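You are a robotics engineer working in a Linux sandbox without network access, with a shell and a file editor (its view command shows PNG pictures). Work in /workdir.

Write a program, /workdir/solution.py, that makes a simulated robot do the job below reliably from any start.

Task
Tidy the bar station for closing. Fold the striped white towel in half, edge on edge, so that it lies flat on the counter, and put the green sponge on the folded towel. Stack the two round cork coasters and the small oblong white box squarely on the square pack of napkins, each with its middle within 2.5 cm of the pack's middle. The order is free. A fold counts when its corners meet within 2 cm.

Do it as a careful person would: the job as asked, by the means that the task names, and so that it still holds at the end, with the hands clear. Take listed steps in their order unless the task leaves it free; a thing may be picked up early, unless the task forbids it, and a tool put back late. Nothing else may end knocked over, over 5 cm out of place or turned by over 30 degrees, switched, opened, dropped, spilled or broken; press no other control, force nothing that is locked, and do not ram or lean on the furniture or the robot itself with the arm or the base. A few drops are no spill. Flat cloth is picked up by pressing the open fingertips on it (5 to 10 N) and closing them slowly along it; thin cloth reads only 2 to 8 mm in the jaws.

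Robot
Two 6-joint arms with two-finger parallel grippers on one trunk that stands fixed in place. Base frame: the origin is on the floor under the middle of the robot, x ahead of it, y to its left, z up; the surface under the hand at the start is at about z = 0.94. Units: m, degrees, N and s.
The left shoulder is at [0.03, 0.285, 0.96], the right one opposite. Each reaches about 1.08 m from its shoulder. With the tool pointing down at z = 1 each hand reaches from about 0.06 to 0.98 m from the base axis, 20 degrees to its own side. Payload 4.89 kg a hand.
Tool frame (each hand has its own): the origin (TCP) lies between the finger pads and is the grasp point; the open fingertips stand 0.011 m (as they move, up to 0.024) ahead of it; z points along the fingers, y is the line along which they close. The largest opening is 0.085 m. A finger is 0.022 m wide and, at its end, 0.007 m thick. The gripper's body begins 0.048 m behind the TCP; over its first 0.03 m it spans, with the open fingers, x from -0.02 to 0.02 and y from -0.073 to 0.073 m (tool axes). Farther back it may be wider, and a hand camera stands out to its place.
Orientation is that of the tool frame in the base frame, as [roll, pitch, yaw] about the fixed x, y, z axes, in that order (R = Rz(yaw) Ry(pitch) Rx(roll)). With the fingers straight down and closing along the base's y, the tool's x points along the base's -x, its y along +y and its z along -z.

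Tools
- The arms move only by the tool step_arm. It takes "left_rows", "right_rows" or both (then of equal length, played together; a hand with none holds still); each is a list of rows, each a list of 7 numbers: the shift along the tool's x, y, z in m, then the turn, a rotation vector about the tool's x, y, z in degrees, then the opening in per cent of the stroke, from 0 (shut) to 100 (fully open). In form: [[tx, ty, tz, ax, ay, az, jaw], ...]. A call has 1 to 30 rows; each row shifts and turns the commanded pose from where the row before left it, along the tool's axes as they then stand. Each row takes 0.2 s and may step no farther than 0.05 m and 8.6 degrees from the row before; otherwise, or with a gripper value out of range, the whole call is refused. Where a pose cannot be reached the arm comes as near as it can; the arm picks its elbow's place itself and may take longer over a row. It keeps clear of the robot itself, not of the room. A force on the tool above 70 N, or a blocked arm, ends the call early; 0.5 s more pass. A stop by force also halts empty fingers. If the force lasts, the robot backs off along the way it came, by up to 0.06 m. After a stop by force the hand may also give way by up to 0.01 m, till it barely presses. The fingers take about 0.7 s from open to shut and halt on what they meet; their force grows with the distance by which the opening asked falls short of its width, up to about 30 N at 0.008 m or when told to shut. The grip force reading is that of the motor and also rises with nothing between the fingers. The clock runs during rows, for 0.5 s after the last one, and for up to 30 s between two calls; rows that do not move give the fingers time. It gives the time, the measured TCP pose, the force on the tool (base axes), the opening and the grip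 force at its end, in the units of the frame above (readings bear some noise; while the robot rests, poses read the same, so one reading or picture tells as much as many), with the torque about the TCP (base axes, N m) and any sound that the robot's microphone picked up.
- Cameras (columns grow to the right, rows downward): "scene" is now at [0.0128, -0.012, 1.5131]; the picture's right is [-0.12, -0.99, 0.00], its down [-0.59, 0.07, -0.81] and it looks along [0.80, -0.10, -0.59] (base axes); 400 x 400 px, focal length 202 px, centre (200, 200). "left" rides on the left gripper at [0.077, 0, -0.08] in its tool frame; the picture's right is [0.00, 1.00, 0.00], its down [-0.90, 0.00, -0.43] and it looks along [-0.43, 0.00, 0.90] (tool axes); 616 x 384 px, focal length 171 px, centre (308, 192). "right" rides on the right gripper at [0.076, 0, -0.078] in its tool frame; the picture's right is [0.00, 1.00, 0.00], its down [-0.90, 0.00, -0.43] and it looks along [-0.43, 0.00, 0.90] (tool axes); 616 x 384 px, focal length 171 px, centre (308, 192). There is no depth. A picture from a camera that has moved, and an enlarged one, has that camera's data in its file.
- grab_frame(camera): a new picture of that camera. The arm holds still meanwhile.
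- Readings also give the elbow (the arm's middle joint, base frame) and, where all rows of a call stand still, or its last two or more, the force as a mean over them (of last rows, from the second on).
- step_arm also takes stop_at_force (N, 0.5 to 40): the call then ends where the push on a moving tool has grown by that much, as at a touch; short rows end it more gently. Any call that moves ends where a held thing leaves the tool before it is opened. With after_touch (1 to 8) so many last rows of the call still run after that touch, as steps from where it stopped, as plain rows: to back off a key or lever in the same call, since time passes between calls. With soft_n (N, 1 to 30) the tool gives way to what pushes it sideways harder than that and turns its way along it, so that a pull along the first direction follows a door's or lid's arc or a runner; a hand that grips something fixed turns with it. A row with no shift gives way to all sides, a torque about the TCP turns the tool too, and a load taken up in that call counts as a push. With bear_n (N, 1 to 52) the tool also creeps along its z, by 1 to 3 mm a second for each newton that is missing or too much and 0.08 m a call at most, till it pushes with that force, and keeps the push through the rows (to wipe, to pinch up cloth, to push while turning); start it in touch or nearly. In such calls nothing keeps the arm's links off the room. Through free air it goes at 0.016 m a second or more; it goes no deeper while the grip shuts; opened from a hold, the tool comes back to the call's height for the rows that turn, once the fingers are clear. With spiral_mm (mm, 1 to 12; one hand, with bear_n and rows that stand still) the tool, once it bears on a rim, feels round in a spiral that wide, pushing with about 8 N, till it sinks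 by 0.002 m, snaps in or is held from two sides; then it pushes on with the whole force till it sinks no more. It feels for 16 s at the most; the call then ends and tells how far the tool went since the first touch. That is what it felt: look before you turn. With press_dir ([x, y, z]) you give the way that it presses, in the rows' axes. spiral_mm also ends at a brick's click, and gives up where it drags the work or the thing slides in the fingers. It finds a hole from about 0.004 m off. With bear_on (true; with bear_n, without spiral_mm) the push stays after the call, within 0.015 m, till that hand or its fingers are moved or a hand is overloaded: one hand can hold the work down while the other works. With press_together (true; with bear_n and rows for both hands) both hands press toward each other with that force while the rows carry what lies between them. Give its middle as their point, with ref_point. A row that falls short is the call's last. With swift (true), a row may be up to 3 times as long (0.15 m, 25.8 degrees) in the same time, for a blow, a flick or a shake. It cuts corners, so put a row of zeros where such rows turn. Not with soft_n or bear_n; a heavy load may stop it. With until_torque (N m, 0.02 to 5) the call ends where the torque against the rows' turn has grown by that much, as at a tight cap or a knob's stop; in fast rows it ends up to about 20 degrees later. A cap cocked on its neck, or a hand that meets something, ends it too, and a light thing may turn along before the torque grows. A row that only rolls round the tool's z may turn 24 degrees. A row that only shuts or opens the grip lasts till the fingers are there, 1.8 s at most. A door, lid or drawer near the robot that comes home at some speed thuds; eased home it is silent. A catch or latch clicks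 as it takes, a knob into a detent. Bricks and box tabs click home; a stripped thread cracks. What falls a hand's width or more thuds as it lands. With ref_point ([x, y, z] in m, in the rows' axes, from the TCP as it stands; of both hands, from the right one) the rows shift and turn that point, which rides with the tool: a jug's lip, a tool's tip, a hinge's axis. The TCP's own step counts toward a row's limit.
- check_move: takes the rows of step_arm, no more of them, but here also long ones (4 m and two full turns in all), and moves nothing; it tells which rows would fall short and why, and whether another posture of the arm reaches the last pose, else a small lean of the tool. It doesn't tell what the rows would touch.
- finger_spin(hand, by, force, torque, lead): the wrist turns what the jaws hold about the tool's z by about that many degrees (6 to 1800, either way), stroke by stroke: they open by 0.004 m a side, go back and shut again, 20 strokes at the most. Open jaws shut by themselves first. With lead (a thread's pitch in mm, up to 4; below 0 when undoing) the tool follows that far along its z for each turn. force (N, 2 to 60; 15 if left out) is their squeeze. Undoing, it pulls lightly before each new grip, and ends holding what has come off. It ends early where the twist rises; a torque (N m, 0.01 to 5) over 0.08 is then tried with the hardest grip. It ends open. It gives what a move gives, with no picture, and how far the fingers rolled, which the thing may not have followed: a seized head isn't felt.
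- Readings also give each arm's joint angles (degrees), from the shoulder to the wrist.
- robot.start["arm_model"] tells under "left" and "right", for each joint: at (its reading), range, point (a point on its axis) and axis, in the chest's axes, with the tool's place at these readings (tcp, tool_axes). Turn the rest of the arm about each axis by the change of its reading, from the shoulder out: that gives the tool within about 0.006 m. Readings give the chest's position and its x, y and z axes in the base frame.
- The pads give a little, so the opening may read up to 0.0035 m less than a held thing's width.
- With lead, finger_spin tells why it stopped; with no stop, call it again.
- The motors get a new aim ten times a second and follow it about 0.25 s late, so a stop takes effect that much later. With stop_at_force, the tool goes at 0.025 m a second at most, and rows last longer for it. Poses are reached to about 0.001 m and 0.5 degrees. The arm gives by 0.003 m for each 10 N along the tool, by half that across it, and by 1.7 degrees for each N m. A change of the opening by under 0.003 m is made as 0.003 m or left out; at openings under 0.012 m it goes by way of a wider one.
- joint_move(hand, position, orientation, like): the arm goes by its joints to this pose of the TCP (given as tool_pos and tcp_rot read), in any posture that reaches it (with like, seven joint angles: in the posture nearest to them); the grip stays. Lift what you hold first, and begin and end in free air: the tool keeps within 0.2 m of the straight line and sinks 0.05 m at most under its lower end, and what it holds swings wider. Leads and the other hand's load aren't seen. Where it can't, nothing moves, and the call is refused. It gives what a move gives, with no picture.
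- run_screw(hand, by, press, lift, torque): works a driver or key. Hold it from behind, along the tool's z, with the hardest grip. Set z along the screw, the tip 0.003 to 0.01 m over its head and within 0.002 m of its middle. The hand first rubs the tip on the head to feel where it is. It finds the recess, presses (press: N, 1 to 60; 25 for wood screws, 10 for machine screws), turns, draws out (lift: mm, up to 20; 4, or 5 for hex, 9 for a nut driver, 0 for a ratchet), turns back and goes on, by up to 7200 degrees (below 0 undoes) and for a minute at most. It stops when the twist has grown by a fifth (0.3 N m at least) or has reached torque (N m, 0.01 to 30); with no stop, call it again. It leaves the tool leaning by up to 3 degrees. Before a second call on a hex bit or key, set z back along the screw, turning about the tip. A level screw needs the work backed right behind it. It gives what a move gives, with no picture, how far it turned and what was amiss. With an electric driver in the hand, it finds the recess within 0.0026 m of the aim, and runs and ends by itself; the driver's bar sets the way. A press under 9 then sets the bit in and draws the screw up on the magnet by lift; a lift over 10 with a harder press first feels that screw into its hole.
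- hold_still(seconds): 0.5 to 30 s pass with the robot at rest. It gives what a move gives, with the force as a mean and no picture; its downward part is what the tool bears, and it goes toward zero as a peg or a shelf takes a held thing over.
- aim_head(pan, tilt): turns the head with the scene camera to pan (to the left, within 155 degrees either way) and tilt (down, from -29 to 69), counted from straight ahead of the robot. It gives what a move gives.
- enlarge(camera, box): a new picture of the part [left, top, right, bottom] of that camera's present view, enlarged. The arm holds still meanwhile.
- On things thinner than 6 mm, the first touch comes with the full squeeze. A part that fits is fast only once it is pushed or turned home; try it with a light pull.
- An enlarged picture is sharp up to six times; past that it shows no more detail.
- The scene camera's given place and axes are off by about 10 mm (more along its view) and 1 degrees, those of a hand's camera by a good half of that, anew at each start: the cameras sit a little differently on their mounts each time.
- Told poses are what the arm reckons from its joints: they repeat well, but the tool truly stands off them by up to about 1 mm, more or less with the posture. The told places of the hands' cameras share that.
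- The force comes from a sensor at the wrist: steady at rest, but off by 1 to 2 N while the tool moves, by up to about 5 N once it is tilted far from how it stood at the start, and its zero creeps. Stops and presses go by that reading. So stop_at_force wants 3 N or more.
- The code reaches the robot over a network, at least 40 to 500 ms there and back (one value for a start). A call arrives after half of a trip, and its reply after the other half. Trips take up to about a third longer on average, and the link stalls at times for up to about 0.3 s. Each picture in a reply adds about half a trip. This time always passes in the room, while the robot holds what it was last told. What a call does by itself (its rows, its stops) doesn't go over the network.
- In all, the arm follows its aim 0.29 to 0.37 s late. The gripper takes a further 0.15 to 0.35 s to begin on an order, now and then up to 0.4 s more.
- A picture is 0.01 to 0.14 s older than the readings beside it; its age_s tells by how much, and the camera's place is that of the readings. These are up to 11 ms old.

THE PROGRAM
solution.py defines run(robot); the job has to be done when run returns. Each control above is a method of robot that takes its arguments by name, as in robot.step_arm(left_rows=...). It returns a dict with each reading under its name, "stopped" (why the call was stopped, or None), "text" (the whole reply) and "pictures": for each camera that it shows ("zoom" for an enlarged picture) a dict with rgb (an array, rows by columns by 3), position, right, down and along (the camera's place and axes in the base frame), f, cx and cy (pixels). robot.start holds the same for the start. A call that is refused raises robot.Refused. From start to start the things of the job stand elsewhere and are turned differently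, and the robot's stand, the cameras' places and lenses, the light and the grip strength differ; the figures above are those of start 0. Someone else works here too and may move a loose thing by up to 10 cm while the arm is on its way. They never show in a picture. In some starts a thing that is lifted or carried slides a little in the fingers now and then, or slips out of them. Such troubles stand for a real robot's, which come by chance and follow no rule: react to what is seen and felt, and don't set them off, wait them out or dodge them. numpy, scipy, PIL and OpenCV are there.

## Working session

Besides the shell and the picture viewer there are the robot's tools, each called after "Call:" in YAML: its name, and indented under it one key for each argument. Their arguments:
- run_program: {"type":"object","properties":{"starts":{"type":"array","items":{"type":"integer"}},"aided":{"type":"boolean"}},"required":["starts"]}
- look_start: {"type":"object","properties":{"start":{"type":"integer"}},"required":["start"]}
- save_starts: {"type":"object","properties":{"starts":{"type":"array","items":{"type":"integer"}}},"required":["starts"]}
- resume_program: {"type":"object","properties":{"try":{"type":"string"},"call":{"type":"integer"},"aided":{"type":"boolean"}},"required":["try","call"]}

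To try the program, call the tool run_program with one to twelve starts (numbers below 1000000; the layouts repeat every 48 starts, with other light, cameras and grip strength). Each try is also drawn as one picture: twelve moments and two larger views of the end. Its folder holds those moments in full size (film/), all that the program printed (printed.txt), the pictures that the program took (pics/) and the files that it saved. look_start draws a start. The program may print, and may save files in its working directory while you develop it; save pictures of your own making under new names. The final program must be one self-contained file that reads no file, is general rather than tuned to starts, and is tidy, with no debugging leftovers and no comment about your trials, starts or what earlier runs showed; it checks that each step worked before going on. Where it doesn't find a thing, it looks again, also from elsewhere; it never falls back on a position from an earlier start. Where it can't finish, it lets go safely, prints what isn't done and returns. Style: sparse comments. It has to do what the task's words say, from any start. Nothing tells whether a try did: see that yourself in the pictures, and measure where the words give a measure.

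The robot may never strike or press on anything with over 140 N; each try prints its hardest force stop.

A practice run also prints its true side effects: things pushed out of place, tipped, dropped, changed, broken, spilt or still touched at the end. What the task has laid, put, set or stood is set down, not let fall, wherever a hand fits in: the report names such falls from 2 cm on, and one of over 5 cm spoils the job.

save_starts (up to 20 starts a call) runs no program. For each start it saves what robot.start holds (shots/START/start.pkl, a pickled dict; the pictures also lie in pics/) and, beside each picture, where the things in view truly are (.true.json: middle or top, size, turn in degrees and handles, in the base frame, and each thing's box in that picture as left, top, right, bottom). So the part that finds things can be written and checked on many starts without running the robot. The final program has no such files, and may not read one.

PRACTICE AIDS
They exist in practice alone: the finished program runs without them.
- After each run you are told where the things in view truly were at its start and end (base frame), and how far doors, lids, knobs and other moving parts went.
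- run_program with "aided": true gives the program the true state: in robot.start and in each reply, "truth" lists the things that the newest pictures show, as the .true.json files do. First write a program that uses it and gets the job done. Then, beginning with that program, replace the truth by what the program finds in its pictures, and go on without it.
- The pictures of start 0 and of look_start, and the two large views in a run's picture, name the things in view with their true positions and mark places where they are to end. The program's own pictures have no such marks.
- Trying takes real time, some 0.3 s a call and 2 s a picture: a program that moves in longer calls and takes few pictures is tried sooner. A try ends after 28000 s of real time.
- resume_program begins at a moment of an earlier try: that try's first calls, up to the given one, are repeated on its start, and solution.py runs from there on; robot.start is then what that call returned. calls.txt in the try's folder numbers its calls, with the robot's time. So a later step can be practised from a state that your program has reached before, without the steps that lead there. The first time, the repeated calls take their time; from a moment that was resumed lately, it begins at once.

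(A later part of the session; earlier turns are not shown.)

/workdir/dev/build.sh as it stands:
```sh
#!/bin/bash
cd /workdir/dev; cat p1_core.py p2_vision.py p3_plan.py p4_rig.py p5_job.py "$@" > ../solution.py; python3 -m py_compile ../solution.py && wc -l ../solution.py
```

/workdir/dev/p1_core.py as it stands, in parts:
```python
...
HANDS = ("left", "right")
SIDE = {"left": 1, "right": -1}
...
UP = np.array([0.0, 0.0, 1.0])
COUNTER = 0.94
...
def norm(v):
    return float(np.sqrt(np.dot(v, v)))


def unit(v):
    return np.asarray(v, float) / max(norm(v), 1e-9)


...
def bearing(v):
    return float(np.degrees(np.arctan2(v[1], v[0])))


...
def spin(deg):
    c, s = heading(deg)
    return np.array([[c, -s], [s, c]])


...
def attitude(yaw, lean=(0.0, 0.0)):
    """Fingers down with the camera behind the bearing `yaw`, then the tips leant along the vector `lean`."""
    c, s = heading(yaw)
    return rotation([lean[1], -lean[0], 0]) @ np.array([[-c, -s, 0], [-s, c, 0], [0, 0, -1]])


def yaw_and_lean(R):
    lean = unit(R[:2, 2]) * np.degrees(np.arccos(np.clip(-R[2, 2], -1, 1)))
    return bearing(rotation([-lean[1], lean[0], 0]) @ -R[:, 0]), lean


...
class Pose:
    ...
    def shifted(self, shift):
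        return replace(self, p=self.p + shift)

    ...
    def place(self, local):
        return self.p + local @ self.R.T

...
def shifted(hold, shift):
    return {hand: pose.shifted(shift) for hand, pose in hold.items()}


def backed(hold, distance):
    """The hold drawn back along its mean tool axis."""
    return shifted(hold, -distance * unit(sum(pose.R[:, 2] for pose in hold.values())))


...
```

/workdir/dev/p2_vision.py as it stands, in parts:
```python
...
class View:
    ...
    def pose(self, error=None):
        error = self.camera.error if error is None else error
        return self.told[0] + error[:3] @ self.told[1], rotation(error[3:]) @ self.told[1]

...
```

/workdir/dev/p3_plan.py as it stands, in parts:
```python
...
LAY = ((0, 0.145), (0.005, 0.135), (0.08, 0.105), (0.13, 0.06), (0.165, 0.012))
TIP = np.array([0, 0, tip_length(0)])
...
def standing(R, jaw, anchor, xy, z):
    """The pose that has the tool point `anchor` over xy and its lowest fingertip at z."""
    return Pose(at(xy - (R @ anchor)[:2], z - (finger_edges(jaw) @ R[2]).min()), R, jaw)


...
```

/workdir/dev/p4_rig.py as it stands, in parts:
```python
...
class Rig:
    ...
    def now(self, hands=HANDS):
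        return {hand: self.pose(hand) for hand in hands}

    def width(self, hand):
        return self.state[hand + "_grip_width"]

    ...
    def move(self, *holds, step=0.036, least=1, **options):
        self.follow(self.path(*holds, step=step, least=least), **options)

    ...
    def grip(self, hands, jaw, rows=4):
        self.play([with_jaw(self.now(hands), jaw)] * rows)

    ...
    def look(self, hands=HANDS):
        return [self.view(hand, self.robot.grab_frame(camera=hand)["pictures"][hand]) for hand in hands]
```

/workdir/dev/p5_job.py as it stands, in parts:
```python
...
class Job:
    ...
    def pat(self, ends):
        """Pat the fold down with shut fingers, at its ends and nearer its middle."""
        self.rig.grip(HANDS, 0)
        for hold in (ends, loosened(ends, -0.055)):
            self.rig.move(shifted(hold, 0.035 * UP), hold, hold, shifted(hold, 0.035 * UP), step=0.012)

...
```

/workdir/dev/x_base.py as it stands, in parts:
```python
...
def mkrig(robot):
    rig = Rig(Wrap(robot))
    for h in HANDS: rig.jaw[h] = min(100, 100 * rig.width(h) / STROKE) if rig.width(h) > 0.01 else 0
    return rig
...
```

```bash
cd /workdir/dev; cat p5_job.py
```

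```text
# ---------------------------------------------------------------- the job

NAMES = {"first coaster": "coaster", "second coaster": "coaster", "pack": "pack", "box": "box", "sponge": "sponge"}
# Stations of the left hand as (place, yaw, forward lean); the right hand mirrors them.
SWEEPS = ((((0.5, 0.22, 1.22), 0, 0), ((0.62, 0.24, 1.2), -90, 0), ((0.81, 0.2, 1.14), -60, 22), ((0.75, 0.24, 1.18), 0, 12),
           ((0.62, 0.17, 1.18), 75, 0)),
          (((0.48, 0.32, 1.2), -45, 0), ((0.7, 0.14, 1.14), -20, 5), ((0.9, 0.26, 1.12), -90, 30), ((0.86, 0.14, 1.12), -80, 28)))
SEEN, SURE = 0.46, 0.6
CLAMP = 10
CLOTH = 0.0008


@dataclass
class Load:
    """A thing in the hands, as it and they stood when it was taken, and the clamp force read before that."""
    name: str
    thing: Thing
    hold: dict
    rest: float


class Job:
    def __init__(self, robot):
        self.rig = Rig(robot)
        self.scene, self.things = None, {}
        self.corners, self.whole_towel = None, None
        self.stack, self.load = ["pack"], None
        self.false_alarm = False

    # ------------------------------------------------------------ looking

    def sweep(self, stations):
        views = []
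        for (x, y, z), yaw, lean in stations:
            self.rig.travel({hand: Pose(np.array([x, SIDE[hand] * y, z]), attitude(SIDE[hand] * yaw, (lean, 0))) for hand in HANDS})
            views += self.rig.look()
        return views

    def overlook(self, xy):
        """Views of a place from both hands, well above it."""
        hold = {}
        for hand in HANDS:
            place = np.clip(xy, (0.42, -0.3), (1.05, 0.3)) + (0, SIDE[hand] * 0.13)
            lean = np.interp(norm(place - self.rig.arms[hand].base[:2]), (0.72, 1.02), (0, 33))
            hold[hand] = Pose(at(place - (0.23 * np.tan(np.radians(lean)), 0), COUNTER + 0.23), attitude(-90 * SIDE[hand], (lean, 0)))
        self.rig.travel(self.rig.within(hold))
        return self.rig.look()

    def see_towel(self, views, expected=None):
        others = [thing for thing in self.things.values() if thing.kind not in ("towel", "sponge")]
        outline = cloth_outline(views, others, expected)
        if outline is None:
            return False
        centre, size, yaw = cv2.minAreaRect(outline.astype(np.float32))
        self.things["towel"] = Thing("towel", np.array(centre), yaw, size=(*size, 0.006))
        self.corners = quadrangle(outline)
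        return True

    def identify(self, views, reach, least):
        """Name the best supported finds that do not overlap; gives them with their single fits."""
        self.things.clear()
        allowed = self.things["towel"].outside(AREA.xy) > 0.015 if self.see_towel(views) else np.ones(AREA.xy.shape[:2], bool)
        finds = [refine(views, guess, reach) for kind in SIZE for guess in candidates(views, kind, COUNTER, allowed)]
        marks = []
        for thing, support, fits in sorted(finds, key=lambda find: -find[1]):
            names = [name for name, kind in NAMES.items() if kind == thing.kind and name not in self.things]
            if names and support > least and all(other.outside(thing.xy) > 0.02 for other, _ in marks):
                self.things[names[0]] = thing
                marks.append((thing, fits))
        return marks

    def survey(self):
        cameras, views = list(self.rig.cameras.values()), []
        for stations in SWEEPS:
            views += self.sweep(stations)
            for camera in cameras:
                camera.balance([view for view in views if view.camera is camera])
            marks = self.identify(views, 0.018, 0.42)
            calibrate(marks, cameras)
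            calibrate([(thing, refine(views, thing, 0.014)[2]) for thing, _ in marks], cameras)
            if len(self.identify(views, 0.009, SEEN)) == len(NAMES) and self.see_towel(views):
                self.whole_towel = np.prod(self.things["towel"].size[:2])
                self.scene = Scene(self.rig.arms, self.things, clutter_map(views, self.things.values()))
                return
        raise Trouble("not found: " + ", ".join(name for name in ("towel", *NAMES) if name not in self.things))

    def guesses(self, name, views, radius, any_level):
        """Places where the views may show the thing, on its own level or on any that it can lie on."""
        thing = self.things[name]
        distance = np.linalg.norm(AREA.xy - thing.xy, axis=-1)
        levels = [(thing.foot, distance < (0.04 if thing.kind == "box" and self.aloft(name) else radius))]
        if any_level and name != "pack":
            bases = [self.things[base] for base in ("towel", self.stack[-1]) if base != name]
            levels += [(base.top, (distance < radius) & (base.outside(AREA.xy) < 0)) for base in bases]
            levels += [(COUNTER, distance < radius)] * (thing.foot > COUNTER + 0.002)
        for foot, allowed in levels:
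            for other in self.scene.others(name):
                if other.top > foot + 0.002:
                    allowed &= other.outside(AREA.xy) > 0.015 * (other.kind != "towel")
            if allowed.any():
                yield from candidates(views, thing.kind, foot, allowed)[:3]

    def aloft(self, name):
        return self.things[name].foot > COUNTER + 0.03

    def spot(self, name, views, radius=0.13, any_level=False):
        """Update the thing's place from these views; tells whether they show it."""
        thing = self.things[name]
        found, support, _ = refine(views, thing, 0.012)
        if support < SURE or norm(found.xy - thing.xy) > 0.007:
            finds = [(found, support)] + [refine(views, guess, 0.008)[:2] for guess in self.guesses(name, views, radius, any_level)]
            found, support = max(finds, key=lambda find: find[1] - 0.5 * min(norm(find[0].xy - thing.xy), 0.1))
        if support < SEEN:
            return False
        found = refine(views, found, 0.004)[0]
        self.things[name] = replace(found, yaw=thing.yaw + wrap(found.yaw - thing.yaw, 90 if thing.kind == "pack" else 180))
        if name in self.stack[1:]:
            shift = found.xy - thing.xy
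            if self.aloft(name) and norm(shift) > 0.03:
                self.things.update({below: replace(self.things[below], xy=self.things[below].xy + shift) for below in self.stack[:-1]})
            elif not self.stacked(name, 0.021):
                self.stack.remove(name)
        return True

    def stacked(self, name, tolerance):
        return self.aloft(name) and norm(self.things[name].xy - self.things["pack"].xy) < tolerance

    def find(self, name, hands=()):
        """Look for the thing from where the hands are, then from above, then all over the counter."""
        if hands and self.spot(name, self.rig.look(hands)):
            return
        views = self.overlook(self.things[name].xy)
        if self.spot(name, views, 0.2, True):
            return
        for stations in SWEEPS:
            views += self.sweep(stations)
            if self.spot(name, views, 2, True):
                return
        raise Trouble(f"the {name} is not to be found")

    # ------------------------------------------------------------ the towel

    def find_towel(self):
        for _ in range(3):
            before = self.things["towel"].xy
            if not self.see_towel(self.overlook(before)) and not self.see_towel(self.sweep(SWEEPS[0])):
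                raise Trouble("the towel is not to be found")
            if norm(self.things["towel"].xy - before) < 0.03:
                return

    def towel_share(self):
        """How much of its first area the towel covers."""
        return np.prod(self.things["towel"].size[:2]) / self.whole_towel

    def hover_over_towel(self, hold):
        """Go above the hold; tells whether the towel still lies as it was seen."""
        before = self.corners
        self.rig.travel(above(hold))
        if self.see_towel(self.rig.look(), self.things["towel"]):
            if np.linalg.norm(before[:, None] - self.corners, axis=-1).min(axis=1).max() < 0.012:
                return True
        self.find_towel()
        return False

    def fold(self):
        for _ in range(8):
            if self.towel_share() < 0.75:
                return
            if hindrance := self.scene.hindrance(self.corners):
                self.bring(*hindrance, ())
            pull = self.scene.pull_plan(self.corners)
            if not self.hover_over_towel(pull[0] if pull else self.scene.pinch_plan(self.corners)):
                continue
            if pull:
                self.drag(*pull)
            else:
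                way = self.scene.lay_plan(self.corners)
                self.pinch(self.scene.pinch_plan(self.corners))
                self.lay(way)
            self.find_towel()
        raise Trouble("the towel would not fold")

    def press_on_cloth(self, hold):
        self.rig.move(backed(hold, 0.05), shifted(hold, 0.02 * UP), step=0.02)
        if self.rig.touch_down(hold, 0.004) > 0.012:
            raise Trouble("something lies on the towel")
        self.rig.play([self.rig.now(hold)] * 3, bear_n=7)

    def drag(self, hold, shift):
        rig = self.rig
        self.press_on_cloth(hold)
        rig.play(rig.path(shifted(rig.now(hold), at(shift)), step=0.012), bear_n=6)
        self.things["towel"] = replace(self.things["towel"], xy=self.things["towel"].xy + shift)
        rig.move(backed(rig.now(hold), 0.06), step=0.02)

    def pinch(self, hold):
        rig = self.rig
        self.press_on_cloth(hold)
        rig.play(rig.path(with_jaw(rig.now(), 0), least=7) + [with_jaw(rig.now(), 0)], bear_n=7)
        rig.move(backed(rig.now(), 0.025), step=0.008)
        self.check_pinch()

    def check_pinch(self):
        if min(map(self.rig.width, HANDS)) < CLOTH:
            raise Trouble("the towel is not in the fingers")

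    def draw(self, *holds):
        """Move the hanging towel. A spare pleat that drops out stops the robot, though the towel is still held."""
        rig = self.rig
        path = [rig.within(hold) for hold in rig.path(*holds, step=0.015)]
        for _ in range(3):
            with suppress(Trouble):
                return rig.follow(path)
            self.check_pinch()
            if "left the tool" not in (rig.state["stopped"] or ""):
                break
            path = path[np.argmin([rig.miss(hold) for hold in path]):]
        raise Trouble("the towel could not be laid down")

    def lay(self, way):
        rig = self.rig
        self.draw(way[0])
        self.check_pinch()
        self.draw(*way[1:])
        rig.grip(HANDS, 30)
        self.things["towel"] = replace(self.things["towel"], xy=np.mean([way[k][hand].p[:2] for k in (0, -1) for hand in HANDS], axis=0))
        rig.move(backed(rig.now(), 0.045), step=0.015)
        self.pat(shifted(way[-1], -0.007 * UP))

    def pat(self, ends):
        """Pat the fold down with shut fingers, at its ends and nearer its middle."""
        self.rig.grip(HANDS, 0)
        for hold in (ends, loosened(ends, -0.055)):
            self.rig.move(shifted(hold, 0.035 * UP), hold, hold, shifted(hold, 0.035 * UP), step=0.012)

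    # ------------------------------------------------------------ carrying and pushing

    def bring(self, name, goals, base):
        """Take the thing to one of the goals, by pushes or by a halt on the way where the reach demands it."""
        just_found = False
        for _ in range(14):
            thing = self.things[name]
            plan = self.scene.carrier(name, goals, base)
            direct = plan(thing.xy, FAIR)
            carry = direct or self.scene.relay(name, goals, base)
            push = None if carry else self.scene.push_plan(name, plan)
            if not carry and not push and not (carry := (direct := plan(thing.xy))):
                raise Trouble(f"there is no way to take the {name}")
            hold = shifted(push[0], -PUSH_GAP * at(push[1])) if push else carry[1]
            try:
                self.rig.travel(above(hold if push else loosened(hold)))
                if not self.spot(name, self.rig.look(hold)) and not just_found:
                    self.find(name)
                    just_found = True
                    continue
                just_found, seen = False, self.things[name]
                hold, moved = carried(hold, thing, seen), norm(seen.xy - thing.xy)
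                if moved > 0.015 or abs(seen.yaw - thing.yaw) > 10:
                    continue
                if moved > 0.003 and not np.isfinite(self.scene.cost(hold if push else loosened(hold), ())):
                    continue
                if push:
                    self.push(name, hold, *push[1:])
                else:
                    self.carry(name, hold, carry[2], bool(direct) and base == self.stack)
                    if direct:
                        return
            except Trouble:
                self.scene.barred.append(hold)
                raise
        raise Trouble(f"the {name} would not come to its place")

    def descend(self, hold, clear=0.0):
        self.rig.move(backed(hold, 0.05), least=4)
        if self.rig.feel(shifted(hold, clear * UP)) > 0.003:
            raise Trouble("the fingers met something on their way down")

    def withdraw(self, hands):
        now = self.rig.now(hands)
        self.rig.move(backed(now, 0.025), backed(now, 0.05), above(now), step=0.018)

    def push(self, name, hold, way, length):
        self.descend(hold)
        end = shifted(hold, at((length + PUSH_GAP) * way))
        self.rig.play(self.rig.path(end, step=0.005), stop_at_force=12)
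        self.things[name] = replace(self.things[name], xy=self.things[name].xy + (length - self.rig.miss(end)) * way)
        self.rig.move(shifted(self.rig.now(hold), at(-0.003 * way)), least=2)
        self.withdraw(hold)
        self.find(name, hold)

    def take(self, name, hold):
        rig, thing = self.rig, self.things[name]
        if thing.kind == "coaster":
            self.descend(loosened(hold), 0.003)
            rest = rig.clamp_force()
            if rig.touch_down(loosened(hold), 0.002) > 0.003:
                raise Trouble("the fingers met something on their way down")
            rig.move(loosened(rig.now(), -0.011), least=4)
        else:
            self.descend(loosened(hold))
            hand, = hold
            rig.grip(hold, hold[hand].jaw - 10, 6)
            thing, rest = aligned(thing, hold), 0
        self.load = Load(name, thing, rig.now(hold), rest)
        self.check_hold()

    def held(self):
        """The load where it is now."""
        return borne(self.load.hold, self.load.thing, self.rig.now(self.load.hold))

    def holding(self):
        rig, load = self.rig, self.load
        if len(load.hold) == 2:
            span = norm(rig.pose("left").p - rig.pose("right").p)
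            return span > load.thing.size[0] + 0.015 and rig.clamp_force() - load.rest > 0.25 * CLAMP
        hand, = load.hold
        return rig.state[hand + "_grasp_force"] > 2.5

    def check_hold(self):
        rig, clamped = self.rig, len(self.load.hold) == 2
        if clamped and not self.holding():
            rig.move(loosened(rig.now(), -0.002))
        if clamped and self.holding() and rig.clamp_force() - self.load.rest < 0.8 * CLAMP:
            rig.play([rig.now()] * 5, bear_n=CLAMP, press_together=True)
        if not self.holding():
            raise Trouble(f"the {self.load.name} is not in the fingers")

    def ferry(self, goal):
        """Move the load, low over what stands between, to above the goal. A clamp slackens on the way, so it goes in legs."""
        rig, start, hands = self.rig, self.held(), self.load.hold
        shift, turn = goal.xy - start.xy, self.scene.turn(rig.now(hands), start, goal)
        count = int(max(norm(shift) / 0.018, abs(turn) / (2 if len(hands) == 2 else 7))) + 1
        stages = [replace(start, xy=start.xy + t * shift, yaw=start.yaw + t * turn) for t in np.linspace(0, 1, count + 1)]
        others, lift = self.scene.others(self.load.name), [shifted(rig.now(hands), 0.004 * UP)]
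        for leg in np.array_split(stages, count // 6 + 1 if len(hands) == 2 else 1):
            holds = [self.scene.raised(carried(rig.now(hands), self.held(), stage), stage, others) for stage in leg]
            rig.follow(rig.path(*lift, *holds, step=0.02))
            self.check_hold()
            lift = []

    def set_down(self, goal):
        rig, hands = self.rig, self.load.hold
        for _ in range(3):
            rig.feel(shifted(rig.now(hands), UP * (goal.foot - 0.011 - self.held().foot)), 3 + len(hands) / 2)
            if self.held().foot < goal.foot + 0.008:
                break
        if not rig.state["stopped"] and goal.foot > COUNTER + 0.02:
            raise Trouble(f"nothing bears the {self.load.name}")
        if self.held().foot > goal.foot + 0.02:
            raise Trouble(f"something is in the way of the {self.load.name}")
        self.release(goal.foot)

    def release(self, foot):
        rig, hands, thing = self.rig, self.load.hold, self.held()
        self.things[self.load.name], self.load = replace(thing, foot=foot, yaw=thing.yaw * (len(hands) == 1)), None
        if len(hands) == 2:
            rig.move(shifted(loosened(rig.now(), 0.003), 0.002 * UP), shifted(loosened(rig.now(), 0.011), 0.004 * UP), least=2)
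        else:
            rig.grip(hands, 100)
        self.withdraw(hands)

    def put_back(self):
        self.ferry(self.load.thing)
        self.set_down(self.load.thing)

    def stack_has_moved(self):
        """Whether the pack fails to show under the load; after a false alarm it is trusted once."""
        if self.false_alarm:
            return False
        views = self.rig.look(self.load.hold)
        for view, cover in itertools.product(views, [self.held()] + [self.things[name] for name in self.stack[1:]]):
            view.hide_thing(cover)
        return wall_support(views, self.things["pack"]) < 0.47

    def carry(self, name, hold, goal, onto_stack):
        self.take(name, hold)
        self.ferry(goal)
        if onto_stack and self.stack_has_moved():
            top, before = self.stack[-1], self.things[self.stack[-1]].xy
            self.put_back()
            self.find(top)
            self.false_alarm = norm(self.things[top].xy - before) < 0.008
        else:
            self.set_down(goal)
            self.false_alarm = False
        self.find(name, hold)

    # ------------------------------------------------------------ the sponge and the stack

    def sponge_on_towel(self):
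        return self.towel_share() < 0.75 and self.things["towel"].outside(self.things["sponge"].xy) < -0.045

    def lay_sponge(self):
        for _ in range(3):
            if self.towel_share() >= 0.75 or self.sponge_on_towel():
                return
            towel = self.things["towel"]
            yaw = towel.yaw + 90 * (towel.size[1] > towel.size[0])
            goals = [(abs(wrap(turn, 180)) / 100, Thing("sponge", towel.xy, yaw + turn, towel.top)) for turn in range(-180, 180, 15)]
            self.bring("sponge", goals, ["towel"])
        raise Trouble("the sponge would not stay on the towel")

    def unstacked(self):
        return [name for name in NAMES if name != "sponge" and name not in self.stack]

    def stack_goals(self, name):
        pack, foot = self.things["pack"], self.things[self.stack[-1]].top
        if name == "box":
            return [((skew / 12) ** 2, Thing("box", pack.xy, pack.yaw + side + skew, foot))
                    for skew in (0, 8, -8, 16, -16) for side in (0, 90, 180, 270)]
        return [(0, Thing("coaster", pack.xy, turn, foot)) for turn in sorted(range(-50, 51, 10), key=abs)]

    def pile(self):
        for _ in range(9):
            if not self.unstacked():
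                return
            if not any(map(self.aloft, self.unstacked())):
                self.find(self.stack[-1])
            name = min(self.unstacked(), key=lambda n: (not self.aloft(n), n == "box", norm(self.things[n].xy - self.things["pack"].xy)))
            if not self.stacked(name, 0.015):
                self.bring(name, self.stack_goals(name), self.stack)
            if self.stacked(name, 0.015):
                self.stack.append(name)
        raise Trouble("the stack would not come together")

    # ------------------------------------------------------------ checks and recovery

    def review(self):
        """Look the whole counter over, so that what has left its place is known to be undone."""
        views, before = self.sweep(SWEEPS[0]), self.things["towel"].xy
        if self.see_towel(views) and norm(self.things["towel"].xy - before) > 0.02:
            self.find_towel()
        for name in ("sponge", self.stack[-1]):
            if not self.spot(name, views, 2, True):
                self.find(name)
        free = np.min([thing.outside(AREA.xy) for thing in self.things.values()], axis=0) > 0.035
        for guess in candidates(views, "coaster", COUNTER, free):
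            stray, support, _ = refine(views, guess, 0.008)
            if support > SURE and (coasters := [name for name in self.stack if NAMES[name] == "coaster"]):
                self.things[coasters[-1]] = stray
                self.stack.remove(coasters[-1])

    def undone(self):
        if not self.scene:
            return ["the things were not all found, so nothing was tidied"]
        return (["the towel is not folded edge on edge"] * int(not 0.44 < self.towel_share() < 0.61)
                + ["the sponge is not on the folded towel"] * int(not self.sponge_on_towel())
                + [f"the {name} is not on the pack of napkins" for name in self.unstacked()])

    def let_go(self):
        """Put down what is held, where it was taken, bring the hands up and see where it lies."""
        rig, load = self.rig, self.load
        if load and self.holding():
            with suppress(Trouble):
                self.put_back()
        if self.load:
            with suppress(Trouble):
                self.release(COUNTER)
        for hand in HANDS:
            if rig.jaw[hand] == 0 and rig.width(hand) > CLOTH:
                with suppress(Trouble):
                    rig.feel({hand: rig.pose(hand).shifted(UP * (COUNTER + 0.015 - rig.pose(hand).lowest))})
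                    rig.grip([hand], 30)
        if low := [hand for hand in HANDS if rig.pose(hand).lowest < COUNTER + 0.09]:
            with suppress(Trouble):
                self.withdraw(low)
        if load:
            with suppress(Trouble):
                self.find(load.name)

    def persist(self, step, tries):
        for _ in range(tries):
            try:
                return step()
            except (Trouble, ArithmeticError, LookupError, ValueError, cv2.error) as trouble:
                print("Trouble:", trouble)
                self.let_go()


def run(robot):
    job = Job(robot)
    job.persist(job.survey, 3)
    for _ in range(2):
        if job.scene and job.undone():
            for step in (job.fold, job.lay_sponge, job.pile, job.review):
                job.persist(step, 4)
    job.persist(lambda: job.rig.travel({}), 2)
    for words in job.undone():
        print("Not done:", words)
```

```bash
cd /workdir/dev; cat x_base.py; echo ------; cat x15.py; echo -----; cat x14.py; echo ----; cat dbg.py; echo; cat foldstat.py; ls /workdir /workdir/tries 2>/dev/null | head -100
```

```text
# ======== experiment helpers
import pickle, time
np.set_printoptions(precision=3, suppress=True, linewidth=200)
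class Wrap:
    def __init__(s, r):
        s.r = r; s.Refused = r.Refused
        s.start = dict(pickle.load(open('/workdir/shots/0/start.pkl', 'rb')), **r.start)
    def __getattr__(s, n): return getattr(s.r, n)
def mkrig(robot):
    rig = Rig(Wrap(robot))
    for h in HANDS: rig.jaw[h] = min(100, 100 * rig.width(h) / STROKE) if rig.width(h) > 0.01 else 0
    return rig
def tr(rig, name, cam='left'):
    o = rig.robot.grab_frame(camera=cam)
    return [t for t in o['truth'] if t['name'] == name]
def tw(rig, tag, cam='left'):
    t = tr(rig, 'bar towel', cam) or tr(rig, 'bar towel', 'scene')
    K = np.array(t[0]['own_corners'])
    d = np.linalg.norm(K[:, None] - K, axis=-1) + np.eye(4)
    print(tag, f"t={rig.state['time']:.0f}", K.tolist(), t[0]['top_z'], 'gap', np.round(np.sort(d.min(axis=1))[[0, 3]] * 100, 1), [round(rig.width(h) * 1000, 1) for h in HANDS])
    return K
def st(rig, tag, hands=HANDS):
    o = rig.state
    print(tag, f"t={o['time']:.1f}", *[f"{h[0]}{np.array(o[h+'_tool_pos'])} F{np.array(o[h+'_force'])} w{o[h+'_grip_width']*1000:.1f}" for h in hands], (o['stopped'] or '')[:80])
import json
def which(robot):
    mine = np.array([t['centre'] for t in robot.start['truth'] if t['name'] in ('coaster', 'napkin pack')])
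    def d(s):
        T = np.array([t['centre'] for c in ('scene', 'left', 'right') for t in json.load(open(f'/workdir/shots/{s}/pics/000_{c}.true.json'))['things'] if t['name'] in ('coaster', 'napkin pack')])
        return np.linalg.norm(mine[:, None] - T, axis=-1).min(axis=1).sum()
    return min(range(48), key=d)
def true_job(robot):
    job = Job(robot); T = robot.start['truth']; names = iter(('first coaster', 'second coaster')); seen = set()
    for t in T:
        k = {'coaster': 'coaster', 'napkin pack': 'pack', 'cocktail pick box': 'box', 'sponge': 'sponge'}.get(t['name'])
        if k and tuple(t['centre']) not in seen:
            seen.add(tuple(t['centre']))
            if k == 'sponge':
                c = np.array(t['corners'])[:, :2]; yaw = bearing(max(c[1] - c[0], c[2] - c[1], key=norm))
            else: yaw = t['yaw'] + (90 if k == 'box' else 0)
            job.things[next(names) if k == 'coaster' else k] = Thing(k, np.array(t['centre'][:2]), yaw)
        if t['name'] == 'bar towel':
            job.corners = np.array(t['own_corners'])[:, :2]
            centre, size, yaw = cv2.minAreaRect(job.corners.astype(np.float32))
            job.things['towel'] = Thing('towel', np.array(centre), yaw, size=(*size, 0.006))
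    job.scene = Scene(job.rig.arms, job.things, np.pad(np.zeros(np.subtract(AREA.xy.shape[:2], 2), bool), 1, constant_values=True))
    return job
def gaps(K, K0, across, tag=''):
    """far layer minus near layer, along across and along the line, at the left and right ends (cm)"""
    line = spin(90) @ across; c = K0.mean(0); out = []
    for s in (1, -1):
        i = [k for k in range(4) if (K0[k] - c) @ line * s > 0]; near, far = sorted(i, key=lambda k: K0[k] @ across)
        d = K[far] - K[near]; out.append(f"long {d[:2] @ across * 100:+.1f} lat {d[:2] @ line * 100:+.1f} z {d[2] * 100:+.1f} = {norm(d) * 100:.1f}")
    print(tag, 'L:', out[0], '| R:', out[1])
def true_towel(rig):
    t = (tr(rig, 'bar towel', 'left') or tr(rig, 'bar towel', 'scene'))[0]
    return np.array(t['own_corners']), t
------

def run(robot):
    rig = mkrig(robot)
    for h in HANDS: rig.jaw[h] = 0
    start = rig.now(); tips = {h: p.place(TIP) for h, p in start.items()}
    across = unit(sum(yaw_and_lean(p.R)[1] for p in start.values())); line = spin(90) @ across
    def rep(tag):
        K = np.array([t for t in rig.state['truth'] if t['name'] == 'bar towel'][0]['own_corners']); out = []
        for h in HANDS:
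            tip = rig.pose(h).place(TIP)
            i = sorted(range(4), key=lambda k: -SIDE[h] * K[k][:2] @ line)[:2]
            out.append(' '.join(f"c{k}({(K[k]-tip)[:2] @ across*100:+.1f},{(K[k]-tip)[2]*100:.1f})" for k in sorted(i)) + f" w{rig.width(h)*1000:.1f}")
        print(tag, ' '.join(out), (rig.state['stopped'] or '')[:30])
    def go(lean=22, yaw=0, roll=0, apart=0):
        hold = {}
        for h in HANDS:
            R = rotation(at(across) * roll * SIDE[h]) @ rotation(UP * -SIDE[h] * yaw) @ attitude(bearing(across) - SIDE[h] * 90, lean * across)
            hold[h] = Pose(tips[h] + at(SIDE[h] * apart * line, 0.025) - R @ TIP, R, 0)
        p = rig.path(hold, step=0.01, least=4); rig.play(p + p[-1:] * 4); rep(f'lean{lean} yaw{yaw} roll{roll} apart{apart}')
    rig.look(); go()
    go(lean=0); go(lean=-20); go(lean=40); go(); go(yaw=20); go(yaw=-20); go(); go(roll=15); go(roll=-15); go()
    go(apart=-0.005); go(apart=-0.012); go(); go(apart=0.002); go(apart=0.004); go(apart=0.006); go()
-----

def run(robot):
    rig = mkrig(robot)
    for h in HANDS: rig.jaw[h] = 0
    start = rig.now()
    across = unit(sum(yaw_and_lean(p.R)[1] for p in start.values())); line = spin(90) @ across
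    def rep(tag):
        K = np.array([t for t in rig.state['truth'] if t['name'] == 'bar towel'][0]['own_corners']); out = []
        for h in HANDS:
            tip = rig.pose(h).place(TIP)
            i = sorted(range(4), key=lambda k: -SIDE[h] * K[k][:2] @ line)[:2]
            out.append(h[0] + ' ' + ' '.join(f"c{k}({(K[k]-tip)[:2] @ across*100:+.1f},{-SIDE[h]*(K[k]-tip)[:2] @ line*100:+.1f},{(K[k][2]-COUNTER)*100:.1f}|{norm(K[k]-tip)*100:.1f})" for k in sorted(i)) + f" w{rig.width(h)*1000:.1f}")
        print(tag, ' '.join(out))
    def go(*pts): rig.move(*[shifted(start, at(-d * across, z - 0.145)) for d, z in pts], step=0.015); rep(str(pts[-1]))
    rig.look(); rig.grip(HANDS, 0, 1); rep('top')
    go((0, 0.16)); go((0, 0.18)); rig.look()
    go((0.005, 0.145)); go((0.08, 0.105), (0.13, 0.06), (0.165, 0.012))
----


# ======== debug harness
import pickle, time
np.set_printoptions(precision=4, suppress=True, linewidth=200)
_LOG = open("log.txt", "w"); _PICS = []; _REV = []; _TRUTH = {}; _SEEN = {}
_TN = {'coaster': 'coaster', 'napkin pack': 'pack', 'cocktail pick box': 'box', 'sponge': 'sponge', 'bar towel': 'towel'}
def L(*a):
    print(*a, file=_LOG, flush=True)
def _fmt(v):
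    return np.array2string(np.asarray(v, float), precision=3, separator=',', suppress_small=True).replace(' ', '')
class _Bot:
    def __init__(s, r): s.r = r; s.start = r.start; s.Refused = r.Refused; s.n = 0; s.st = r.start
    def __getattr__(s, name):
        def call(**k):
            t = time.time(); o = getattr(s.r, name)(**k); s.n += 1
            if 'left_tool_pos' in o: s.st = o
            if name == 'grab_frame':
                for x in o.get('truth') or []:
                    if x['name'] in _TN:
                        c = np.array(x['centre']); seen = _SEEN.setdefault(x['name'], [])
                        if seen and min(norm(c - q) for q in seen[-4:]) > 0.008: L(f"  ** #{s.n} {x['name']} now at {x['centre']} tilt {x.get('tilt')}")
                        if not seen or min(norm(c - q) for q in seen[-4:]) > 0.008: seen.append(c)
                    if x['name'] in _TN: _TRUTH.setdefault((s.n, _TN[x['name']]), []).append(x)
                _PICS.append(dict(n=s.n, hand=k['camera'], pic={a: b for a, b in o['pictures'][k['camera']].items() if a != 'rgb'}, state={a: b for a, b in s.st.items() if a not in ('pictures', 'text', 'arm_model', 'truth')}))
            elif name == 'step_arm':
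                hs = [h for h in HANDS if h + '_rows' in k]
                L(f"  #{s.n} t={o['time']:.0f} {time.time()-t:.0f}s n={len(k[hs[0]+'_rows'])}", *[f"{a}={b}" for a, b in k.items() if 'rows' not in a],
                  *[f"{h[0]}{_fmt(o[h+'_tool_pos'])} F{_fmt(o[h+'_force'])} w{o[h+'_grip_width']*1000:.1f} g{o[h+'_grasp_force']:.0f}" for h in hs], ('STOP ' + o['stopped'][:90]) if o['stopped'] else '')
            return o
        return call
def _last(kind):
    ks = [k for k in _TRUTH if k[1] == kind]
    return _TRUTH[max(ks)] if ks else []
def _wrap(cls, name, after=None):
    f = getattr(cls, name)
    def g(self, *a, **k):
        L(name, *[x for x in a if isinstance(x, str)])
        try: r = f(self, *a, **k)
        except Trouble as t:
            L('  TROUBLE in', name, t); raise
        if after: after(self, r, *a)
        return r
    setattr(cls, name, g)
def _spot(self, r, name, *a):
    t = self.things[name]; T = _last(t.kind)
    e = min(T, key=lambda x: norm(np.array(x['centre'][:2]) - t.xy)) if T else None
    L(f"  -> {r} {_fmt(t.xy)} yaw {t.yaw:.0f} foot {t.foot:.3f}", f"true {e['centre']} tilt {e.get('tilt')} err {norm(np.array(e['centre'][:2]) - t.xy)*1000:.1f}" if e else '')
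def _towel(self, r, *a):
    T = _last('towel')
    L('  -> corners', _fmt(self.corners).replace('\n', ''), _fmt(self.things['towel'].size[:2]), *([T[0]['own_corners'], T[0]['top_z']] if T else []))
for _n in ('survey', 'fold', 'drag', 'pinch', 'lay', 'bring', 'push', 'take', 'ferry', 'set_down', 'release', 'find', 'let_go', 'lay_sponge', 'pile', 'smooth', 'review'):
    if hasattr(Job, _n): _wrap(Job, _n)
_wrap(Job, 'carry', lambda self, r, name, *a: _PICS[-1].update(after={k: dict(t.__dict__) for k, t in self.things.items()}, name=name, stack=list(self.stack)))
_wrap(Job, 'holding', lambda self, r: L('  ->', r, f"{self.rig.clamp_force() - self.load.rest:.1f}", [np.round(np.hstack(yaw_and_lean(p.R))) for p in self.load.hold.values()][0]))
_wrap(Job, 'stack_has_moved', lambda self, r, *a: (L('  ->', r), _PICS[-1].update(load=self.held().__dict__, top=self.things[self.stack[-1]].__dict__))); _wrap(Job, 'spot', _spot); _wrap(Job, 'see_towel', _towel)
_review = Job.review
def _rv(self): _REV.append(1); _review(self)
Job.review = _rv
_refine = refine
def refine(views, thing, reach, *a):
    r = _refine(views, thing, reach, *a)
    if len(views) < 5 or _REV: L(f"     refine {thing.kind} {_fmt(r[0].xy)} r{reach} {r[1]:.2f} n{len(r[2])}")
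    return r
_run = run
def run(robot):
    try: _run(_Bot(robot))
    except Exception as e:
        import traceback; L(traceback.format_exc()); print('CRASH', repr(e))
    finally: pickle.dump(_PICS, open('pics.pkl', 'wb'))
_ws = wall_support
def wall_support(*a):
    r = _ws(*a); L(f'     walls {r:.2f}'); return r

import glob,re,ast,sys,numpy as np
np.set_printoptions(precision=1,suppress=True,linewidth=200,sign=' ')
rows=[]
for d in sorted(sum((glob.glob(f'/workdir/runs/{r}_start*') for r in sys.argv[1:]),[])):
    try: L=open(d+'/log.txt').read().split('\n')
    except OSError: continue
    if sum(l.startswith('pinch') for l in L)!=1 or not any(l=='lay' for l in L): continue
    ip=L.index('pinch'); il=L.index('lay')
    def parse(l):
        m=re.match(r'  -> corners (\[\[.*?\]\]) \S+ (\[\[.*?\]\])',l)
        return (np.array(ast.literal_eval(m[1].replace('.,','.0,').replace('.]','.0]'))),np.array(ast.literal_eval(m[2]))[:,:2]) if m else None
    b=[parse(l) for l in L[:ip] if parse(l)]; a=[parse(l) for l in L[il:] if parse(l)]
    if not b or not a: continue
    seen,T=b[-1]; E=a[-1][1]
    seen=np.array([seen[np.linalg.norm(seen-t,axis=1).argmin()] for t in T])
    ac=(T[0]+T[1]-T[2]-T[3]); ac/=np.linalg.norm(ac); s=1 if ac[0]>0 else -1; ac*=s
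    if abs(ac[0])<0.8: continue
    pos=re.findall(r'[lr]\[([^\]]*)\]',[l for l in L[ip:il] if 'bear_n' in l][0]); P=np.array([[float(x) for x in p.split(',')] for p in pos])[:,:2]
    r=[]
    for i,j in sorted([(0,3),(1,2)],key=lambda p:-T[p[0]][1]):
        far,near=(i,j) if s>0 else (j,i)
        r+=[((seen[far]-T[far])@ac)*1e3,((seen[near]-T[near])@ac)*1e3,((E[far]-E[near])@ac)*1e3,np.linalg.norm(E[far]-E[near])*1e3, (T[far]-T[near])@ac*1e3-284]
    drag=sum(l=='drag' for l in L)
    rows.append([drag>0]+r); print(d.split('/')[-1].ljust(13),drag,np.array(r[:5]),np.array(r[5:]))
R=np.array(rows,float)
for g in (0,1):
    X=R[R[:,0]==g][:,1:]; print('drag',g,len(X),'mean',X.mean(0),'sd',X.std(0))
    for o in (0,5): print('  resid after vision error', (X[:,o+2]+X[:,o]+X[:,o+1]).mean().round(1),(X[:,o+2]+X[:,o]+X[:,o+1]).std().round(1))
/workdir:
__pycache__
dev
m1.png
m2.png
pics
runs
shots
solution.py
start0
summ.py
summ2.py
```

```bash
cd /workdir/dev; cat > x16.py <<'EOF'

YAW = (20, 20, 20, 10, 0); APART = (0.002, 0.002, 0.002, 0.001, 0)
def run(robot):
    rig = mkrig(robot)
    for h in HANDS: rig.jaw[h] = 0
    start = rig.now(); tips = {h: p.place(TIP) for h, p in start.items()}
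    across = unit(sum(yaw_and_lean(p.R)[1] for p in start.values())); line = spin(90) @ across
    lean = np.mean([norm(yaw_and_lean(p.R)[1]) for p in start.values()])
    def rep(tag):
        K = np.array([t for t in rig.state['truth'] if t['name'] == 'bar towel'][0]['own_corners']); out = []
        for h in HANDS:
            tip = rig.pose(h).place(TIP)
            i = sorted(range(4), key=lambda k: -SIDE[h] * K[k][:2] @ line)[:2]
            out.append(h[0] + ' ' + ' '.join(f"c{k}({(K[k]-tip)[:2] @ across*100:+.1f},{-SIDE[h]*(K[k]-tip)[:2] @ line*100:+.1f},{(K[k][2]-COUNTER)*100:.1f})" for k in sorted(i)) + f" d{norm(K[i[0]]-K[i[1]])*100:.1f} w{rig.width(h)*1000:.1f}")
        print(tag, ' '.join(out), (rig.state['stopped'] or '')[:30])
    way = [{h: standing(attitude(bearing(across) - SIDE[h] * (90 + yaw), lean * across), 0, TIP, tips[h][:2] - draw * across + SIDE[h] * apart * line, COUNTER + height) for h in HANDS}
           for (draw, height), yaw, apart in zip(LAY, YAW, APART)]
    rig.look(['left']); rig.grip(HANDS, 0, 1); rep('start')
    rig.move(way[0], step=0.015); rep('top')
    rig.move(*way[1:], step=0.015); rep('down')
    rig.grip(HANDS, 30); rig.move(backed(rig.now(), 0.045), step=0.015)
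    job = Job.__new__(Job); job.rig = rig; job.pat(shifted(way[-1], -0.007 * UP))
    rig.move(shifted(rig.now(), 0.12 * UP)); rig.look(); rig.grip(HANDS, 0, 1); rep('end')
EOF
./build.sh x_base.py x16.py
```

```text
1554 ../solution.py
```

Call:
resume_program:
  try: "049_start273"
  call: 25
  aided: true

```text
start 273: the program ran to its end; ended at 81 s after 13 calls; force stops 0; side effects: none; picture: runs/057_start273/film.png
truly, at the start (base frame, m): bar towel middle [0.594, 0.181, 0.941], its own corners [[0.74, 0.023, 0.941], [0.742, 0.325, 0.941], [0.458, 0.333, 0.941], [0.456, 0.032, 0.943]], 100% lying open; coaster middle [0.724, -0.037, 0.943], turned 93.0 degrees; napkin pack middle [0.751, -0.168, 0.96], turned 177.0 degrees; coaster middle [0.562, -0.345, 0.943], turned -102.0 degrees; cocktail pick box middle [0.921, -0.104, 0.955], turned 90.0 degrees; sponge middle [1.081, 0.215, 0.956]; rinser plate middle [0.745, -0.338, 0.963], slid to -0.0 (shut 0.0, open 0.006); ice block middle [0.69, -0.558, 1.01], turned 85.0 degrees
truly, at the end (base frame, m): bar towel middle [0.56, 0.185, 0.942], its own corners [[0.624, 0.026, 0.942], [0.625, 0.328, 0.943], [0.629, 0.339, 0.941], [0.636, 0.037, 0.941]], 56% lying open; coaster middle [0.724, -0.037, 0.943], turned 93.0 degrees; napkin pack middle [0.751, -0.168, 0.96], turned 177.0 degrees; coaster middle [0.562, -0.345, 0.943], turned -102.0 degrees; cocktail pick box middle [0.921, -0.104, 0.955], turned 90.0 degrees; sponge middle [1.081, 0.215, 0.956]
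truly, parts that move: rinser plate slides from 0 (shut) to 6 (open) mm: -0 at the start, -0 to -0 on the way, -0 at the end
start l c1(+0.2,-2.0,2.9) c2(-2.5,-3.0,2.3) d2.9 w2.4 r c0(+0.1,-2.7,2.3) c3(-1.8,-1.5,1.1) d2.5 w2.0 
top l c1(+0.5,-1.8,3.1) c2(+0.1,-3.1,2.4) d1.5 w2.4 r c0(+0.7,-2.5,2.5) c3(+0.5,-1.2,0.9) d2.1 w2.0 
down l c1(+11.5,-2.2,0.3) c2(+11.9,-3.3,0.1) d1.2 w2.4 r c0(+11.9,-2.7,0.2) c3(+13.1,-1.5,0.1) d1.7 w2.0 
end l c1(+11.6,-7.8,0.3) c2(+11.9,-8.9,0.1) d1.2 w0.0 r c0(+12.2,-8.1,0.2) c3(+13.4,-7.0,0.1) d1.6 w0.0
```

Call:
resume_program:
  try: "042_start228"
  call: 25
  aided: true

```text
start 228: the program ran to its end; ended at 84 s after 13 calls; force stops 0; side effects: none; picture: runs/058_start228/film.png
truly, at the start (base frame, m): bar towel middle [0.544, 0.231, 0.941], its own corners [[0.69, 0.073, 0.941], [0.692, 0.375, 0.941], [0.408, 0.383, 0.941], [0.406, 0.082, 0.943]], 100% lying open; mixing counter top [0.76, -0.6, 0.94], turned 90.0 degrees; coaster middle [0.554, -0.171, 0.943], turned 112.0 degrees; napkin pack middle [0.902, -0.09, 0.96], turned 157.0 degrees; coaster middle [0.439, -0.34, 0.943], turned -177.0 degrees; cocktail pick box middle [0.881, 0.103, 0.955], turned 90.0 degrees; sponge middle [0.956, 0.255, 0.956]; rinser plate middle [0.695, -0.288, 0.963], slid to -0.0 (shut 0.0, open 0.006); ice block middle [0.64, -0.508, 1.01], turned 85.0 degrees; small shaker tin middle [0.775, -0.525, 1.183], turned 90.0 degrees; shaker tin middle [0.775, -0.525, 1.05], turned 90.0 degrees; cutting board middle [0.579, -0.584, 0.96], turned 92.0 degrees
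truly, at the end (base frame, m): bar towel middle [0.503, 0.23, 0.942], its own corners [[0.565, 0.072, 0.943], [0.578, 0.374, 0.943], [0.579, 0.375, 0.941], [0.561, 0.074, 0.941]], 51% lying open; coaster middle [0.554, -0.171, 0.943], turned 112.0 degrees; napkin pack middle [0.902, -0.09, 0.96], turned 157.0 degrees; coaster middle [0.439, -0.34, 0.943], turned -177.0 degrees; cocktail pick box middle [0.881, 0.103, 0.955], turned 90.0 degrees; sponge middle [0.956, 0.255, 0.956]
truly, parts that move: rinser plate slides from 0 (shut) to 6 (open) mm: -0 at the start, -0 to -0 on the way, -0 at the end
start l c1(+0.3,-2.0,2.3) c2(-3.0,-2.2,3.0) d3.4 w2.1 r c0(+1.3,-2.7,2.3) c3(+0.5,-1.9,2.5) d1.1 w2.3 
top l c1(+1.9,-2.1,3.5) c2(+1.3,-2.3,3.3) d0.7 w2.1 r c0(+1.1,-2.4,2.8) c3(+0.7,-2.1,2.6) d0.5 w2.3 
down l c1(+12.0,-1.9,0.3) c2(+11.9,-2.0,0.1) d0.2 w2.1 r c0(+11.7,-2.7,0.3) c3(+11.4,-2.6,0.1) d0.4 w2.3 
end l c1(+11.9,-7.4,0.3) c2(+12.0,-7.5,0.1) d0.2 w0.0 r c0(+11.6,-8.5,0.3) c3(+11.2,-8.3,0.1) d0.5 w0.0
```

Call:
resume_program:
  try: "034_start51"
  call: 25
  aided: true

```text
start 51: the program ran to its end; ended at 77 s after 13 calls; force stops 0; side effects: none; picture: runs/059_start51/film.png
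truly, at the start (base frame, m): bar towel middle [0.544, 0.131, 0.941], its own corners [[0.69, -0.027, 0.941], [0.692, 0.275, 0.941], [0.408, 0.283, 0.941], [0.406, -0.018, 0.943]], 100% lying open; mixing counter top [0.76, -0.7, 0.94], turned 90.0 degrees; coaster middle [0.594, -0.196, 0.943], turned -92.0 degrees; napkin pack middle [0.731, -0.099, 0.96], turned 138.0 degrees; coaster middle [0.542, -0.389, 0.943], turned 117.0 degrees; cocktail pick box middle [1.012, -0.031, 0.955], turned 90.0 degrees; sponge middle [0.78, 0.108, 0.956]; rinser plate middle [0.695, -0.388, 0.963], slid to -0.0 (shut 0.0, open 0.006); ice block middle [0.64, -0.608, 1.01], turned 85.0 degrees
truly, at the end (base frame, m): bar towel middle [0.51, 0.135, 0.942], its own corners [[0.573, -0.025, 0.942], [0.581, 0.277, 0.943], [0.579, 0.287, 0.941], [0.58, -0.015, 0.941]], 54% lying open; coaster middle [0.594, -0.196, 0.943], turned -92.0 degrees; napkin pack middle [0.731, -0.099, 0.96], turned 138.0 degrees; coaster middle [0.542, -0.389, 0.943], turned 117.0 degrees; cocktail pick box middle [1.012, -0.031, 0.955], turned 90.0 degrees; sponge middle [0.78, 0.108, 0.956]
truly, parts that move: rinser plate slides from 0 (shut) to 6 (open) mm: -0 at the start, -0 to -0 on the way, -0 at the end
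start l c1(+0.4,-2.0,2.5) c2(-1.0,-2.8,2.3) d1.7 w2.4 r c0(+0.2,-2.9,2.5) c3(-2.7,-2.0,1.8) d3.1 w2.4 
top l c1(+1.6,-1.9,2.8) c2(+0.5,-3.1,2.8) d1.6 w2.4 r c0(+0.4,-2.9,2.8) c3(-1.0,-1.5,1.9) d2.1 w2.4 
down l c1(+11.8,-2.1,0.3) c2(+11.6,-3.1,0.1) d1.0 w2.4 r c0(+12.2,-2.6,0.2) c3(+12.9,-1.5,0.1) d1.3 w2.4 
end l c1(+12.0,-7.7,0.3) c2(+11.7,-8.7,0.1) d1.0 w0.0 r c0(+12.3,-8.3,0.2) c3(+12.9,-7.3,0.1) d1.2 w0.0
```

Call:
resume_program:
  try: "049_start275"
  call: 25
  aided: true

```text
start 275: the program ran to its end; ended at 83 s after 13 calls; force stops 0; side effects: none; picture: runs/060_start275/film.png
truly, at the start (base frame, m): bar towel middle [0.594, 0.181, 0.941], its own corners [[0.74, 0.023, 0.941], [0.742, 0.325, 0.941], [0.458, 0.333, 0.941], [0.456, 0.032, 0.943]], 100% lying open; coaster middle [0.509, -0.093, 0.943], turned -121.0 degrees; napkin pack middle [0.888, -0.206, 0.96], turned 85.0 degrees; coaster middle [0.566, -0.326, 0.943], turned -34.0 degrees; cocktail pick box middle [0.805, 0.066, 0.955], turned 90.0 degrees; sponge middle [0.938, 0.21, 0.956]; rinser plate middle [0.745, -0.338, 0.963], slid to -0.0 (shut 0.0, open 0.006); ice block middle [0.69, -0.558, 1.01], turned 85.0 degrees
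truly, at the end (base frame, m): bar towel middle [0.56, 0.185, 0.942], its own corners [[0.628, 0.027, 0.942], [0.628, 0.329, 0.943], [0.627, 0.337, 0.941], [0.63, 0.036, 0.941]], 54% lying open; coaster middle [0.509, -0.093, 0.943], turned -121.0 degrees; napkin pack middle [0.888, -0.206, 0.96], turned 85.0 degrees; coaster middle [0.566, -0.326, 0.943], turned -34.0 degrees; cocktail pick box middle [0.805, 0.066, 0.955], turned 90.0 degrees; sponge middle [0.938, 0.21, 0.956]
truly, parts that move: rinser plate slides from 0 (shut) to 6 (open) mm: -0 at the start, -0 to -0 on the way, -0 at the end
start l c1(+0.6,-2.0,2.3) c2(-0.1,-2.8,1.9) d1.1 w2.8 r c0(-0.2,-2.6,2.0) c3(-1.1,-1.7,1.4) d1.3 w7.6 
top l c1(+1.2,-1.9,2.7) c2(+0.9,-2.8,2.3) d1.0 w2.8 r c0(+0.7,-2.4,2.3) c3(+0.1,-1.6,1.8) d1.2 w7.3 
down l c1(+12.1,-2.3,0.3) c2(+11.9,-3.1,0.1) d0.8 w2.8 r c0(+12.4,-2.3,0.2) c3(+12.6,-1.4,0.1) d1.0 w7.3 
end l c1(+11.8,-7.8,0.3) c2(+11.7,-8.6,0.1) d0.8 w0.0 r c0(+12.7,-7.9,0.2) c3(+12.9,-7.0,0.1) d0.9 w0.0
```

```bash
cd /workdir/dev; sed -i 's/^YAW = .*/YAW = (25, 25, 25, 12, 0); APART = (0,) * 5/' x16.py; ./build.sh x_base.py x16.py
```

```text
1554 ../solution.py
```

Call:
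resume_program:
  try: "049_start273"
  call: 25
  aided: true

```text
start 273: the program ran to its end; ended at 82 s after 13 calls; force stops 0; side effects: none; picture: runs/061_start273/film.png
truly, at the start (base frame, m): bar towel middle [0.594, 0.181, 0.941], its own corners [[0.74, 0.023, 0.941], [0.742, 0.325, 0.941], [0.458, 0.333, 0.941], [0.456, 0.032, 0.943]], 100% lying open; coaster middle [0.724, -0.037, 0.943], turned 93.0 degrees; napkin pack middle [0.751, -0.168, 0.96], turned 177.0 degrees; coaster middle [0.562, -0.345, 0.943], turned -102.0 degrees; cocktail pick box middle [0.921, -0.104, 0.955], turned 90.0 degrees; sponge middle [1.081, 0.215, 0.956]; rinser plate middle [0.745, -0.338, 0.963], slid to -0.0 (shut 0.0, open 0.006); ice block middle [0.69, -0.558, 1.01], turned 85.0 degrees
truly, at the end (base frame, m): bar towel middle [0.558, 0.186, 0.943], its own corners [[0.626, 0.03, 0.942], [0.623, 0.33, 0.949], [0.587, 0.333, 0.941], [0.632, 0.039, 0.941]], 51% lying open; coaster middle [0.724, -0.037, 0.943], turned 93.0 degrees; napkin pack middle [0.751, -0.168, 0.96], turned 177.0 degrees; coaster middle [0.562, -0.345, 0.943], turned -102.0 degrees; cocktail pick box middle [0.921, -0.104, 0.955], turned 90.0 degrees; sponge middle [1.081, 0.215, 0.956]
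truly, parts that move: rinser plate slides from 0 (shut) to 6 (open) mm: -0 at the start, -0 to -0 on the way, -0 at the end
start l c1(+0.2,-2.0,2.9) c2(-2.5,-3.0,2.3) d2.9 w2.4 r c0(+0.1,-2.7,2.3) c3(-1.8,-1.5,1.1) d2.5 w2.0 
top l c1(+0.7,-2.0,3.3) c2(-1.4,-3.2,2.7) d2.5 w2.4 r c0(+0.5,-2.7,2.7) c3(+0.4,-1.4,1.0) d2.1 w2.0 
down l c1(+11.1,-2.5,0.9) c2(+7.7,-2.7,0.1) d3.5 w2.4 r c0(+12.4,-2.3,0.2) c3(+13.0,-1.4,0.1) d1.1 w2.0 
end l c1(+11.3,-8.0,0.9) c2(+7.7,-8.2,0.1) d3.7 w0.0 r c0(+12.3,-7.8,0.2) c3(+12.9,-6.9,0.1) d1.1 w0.0
```

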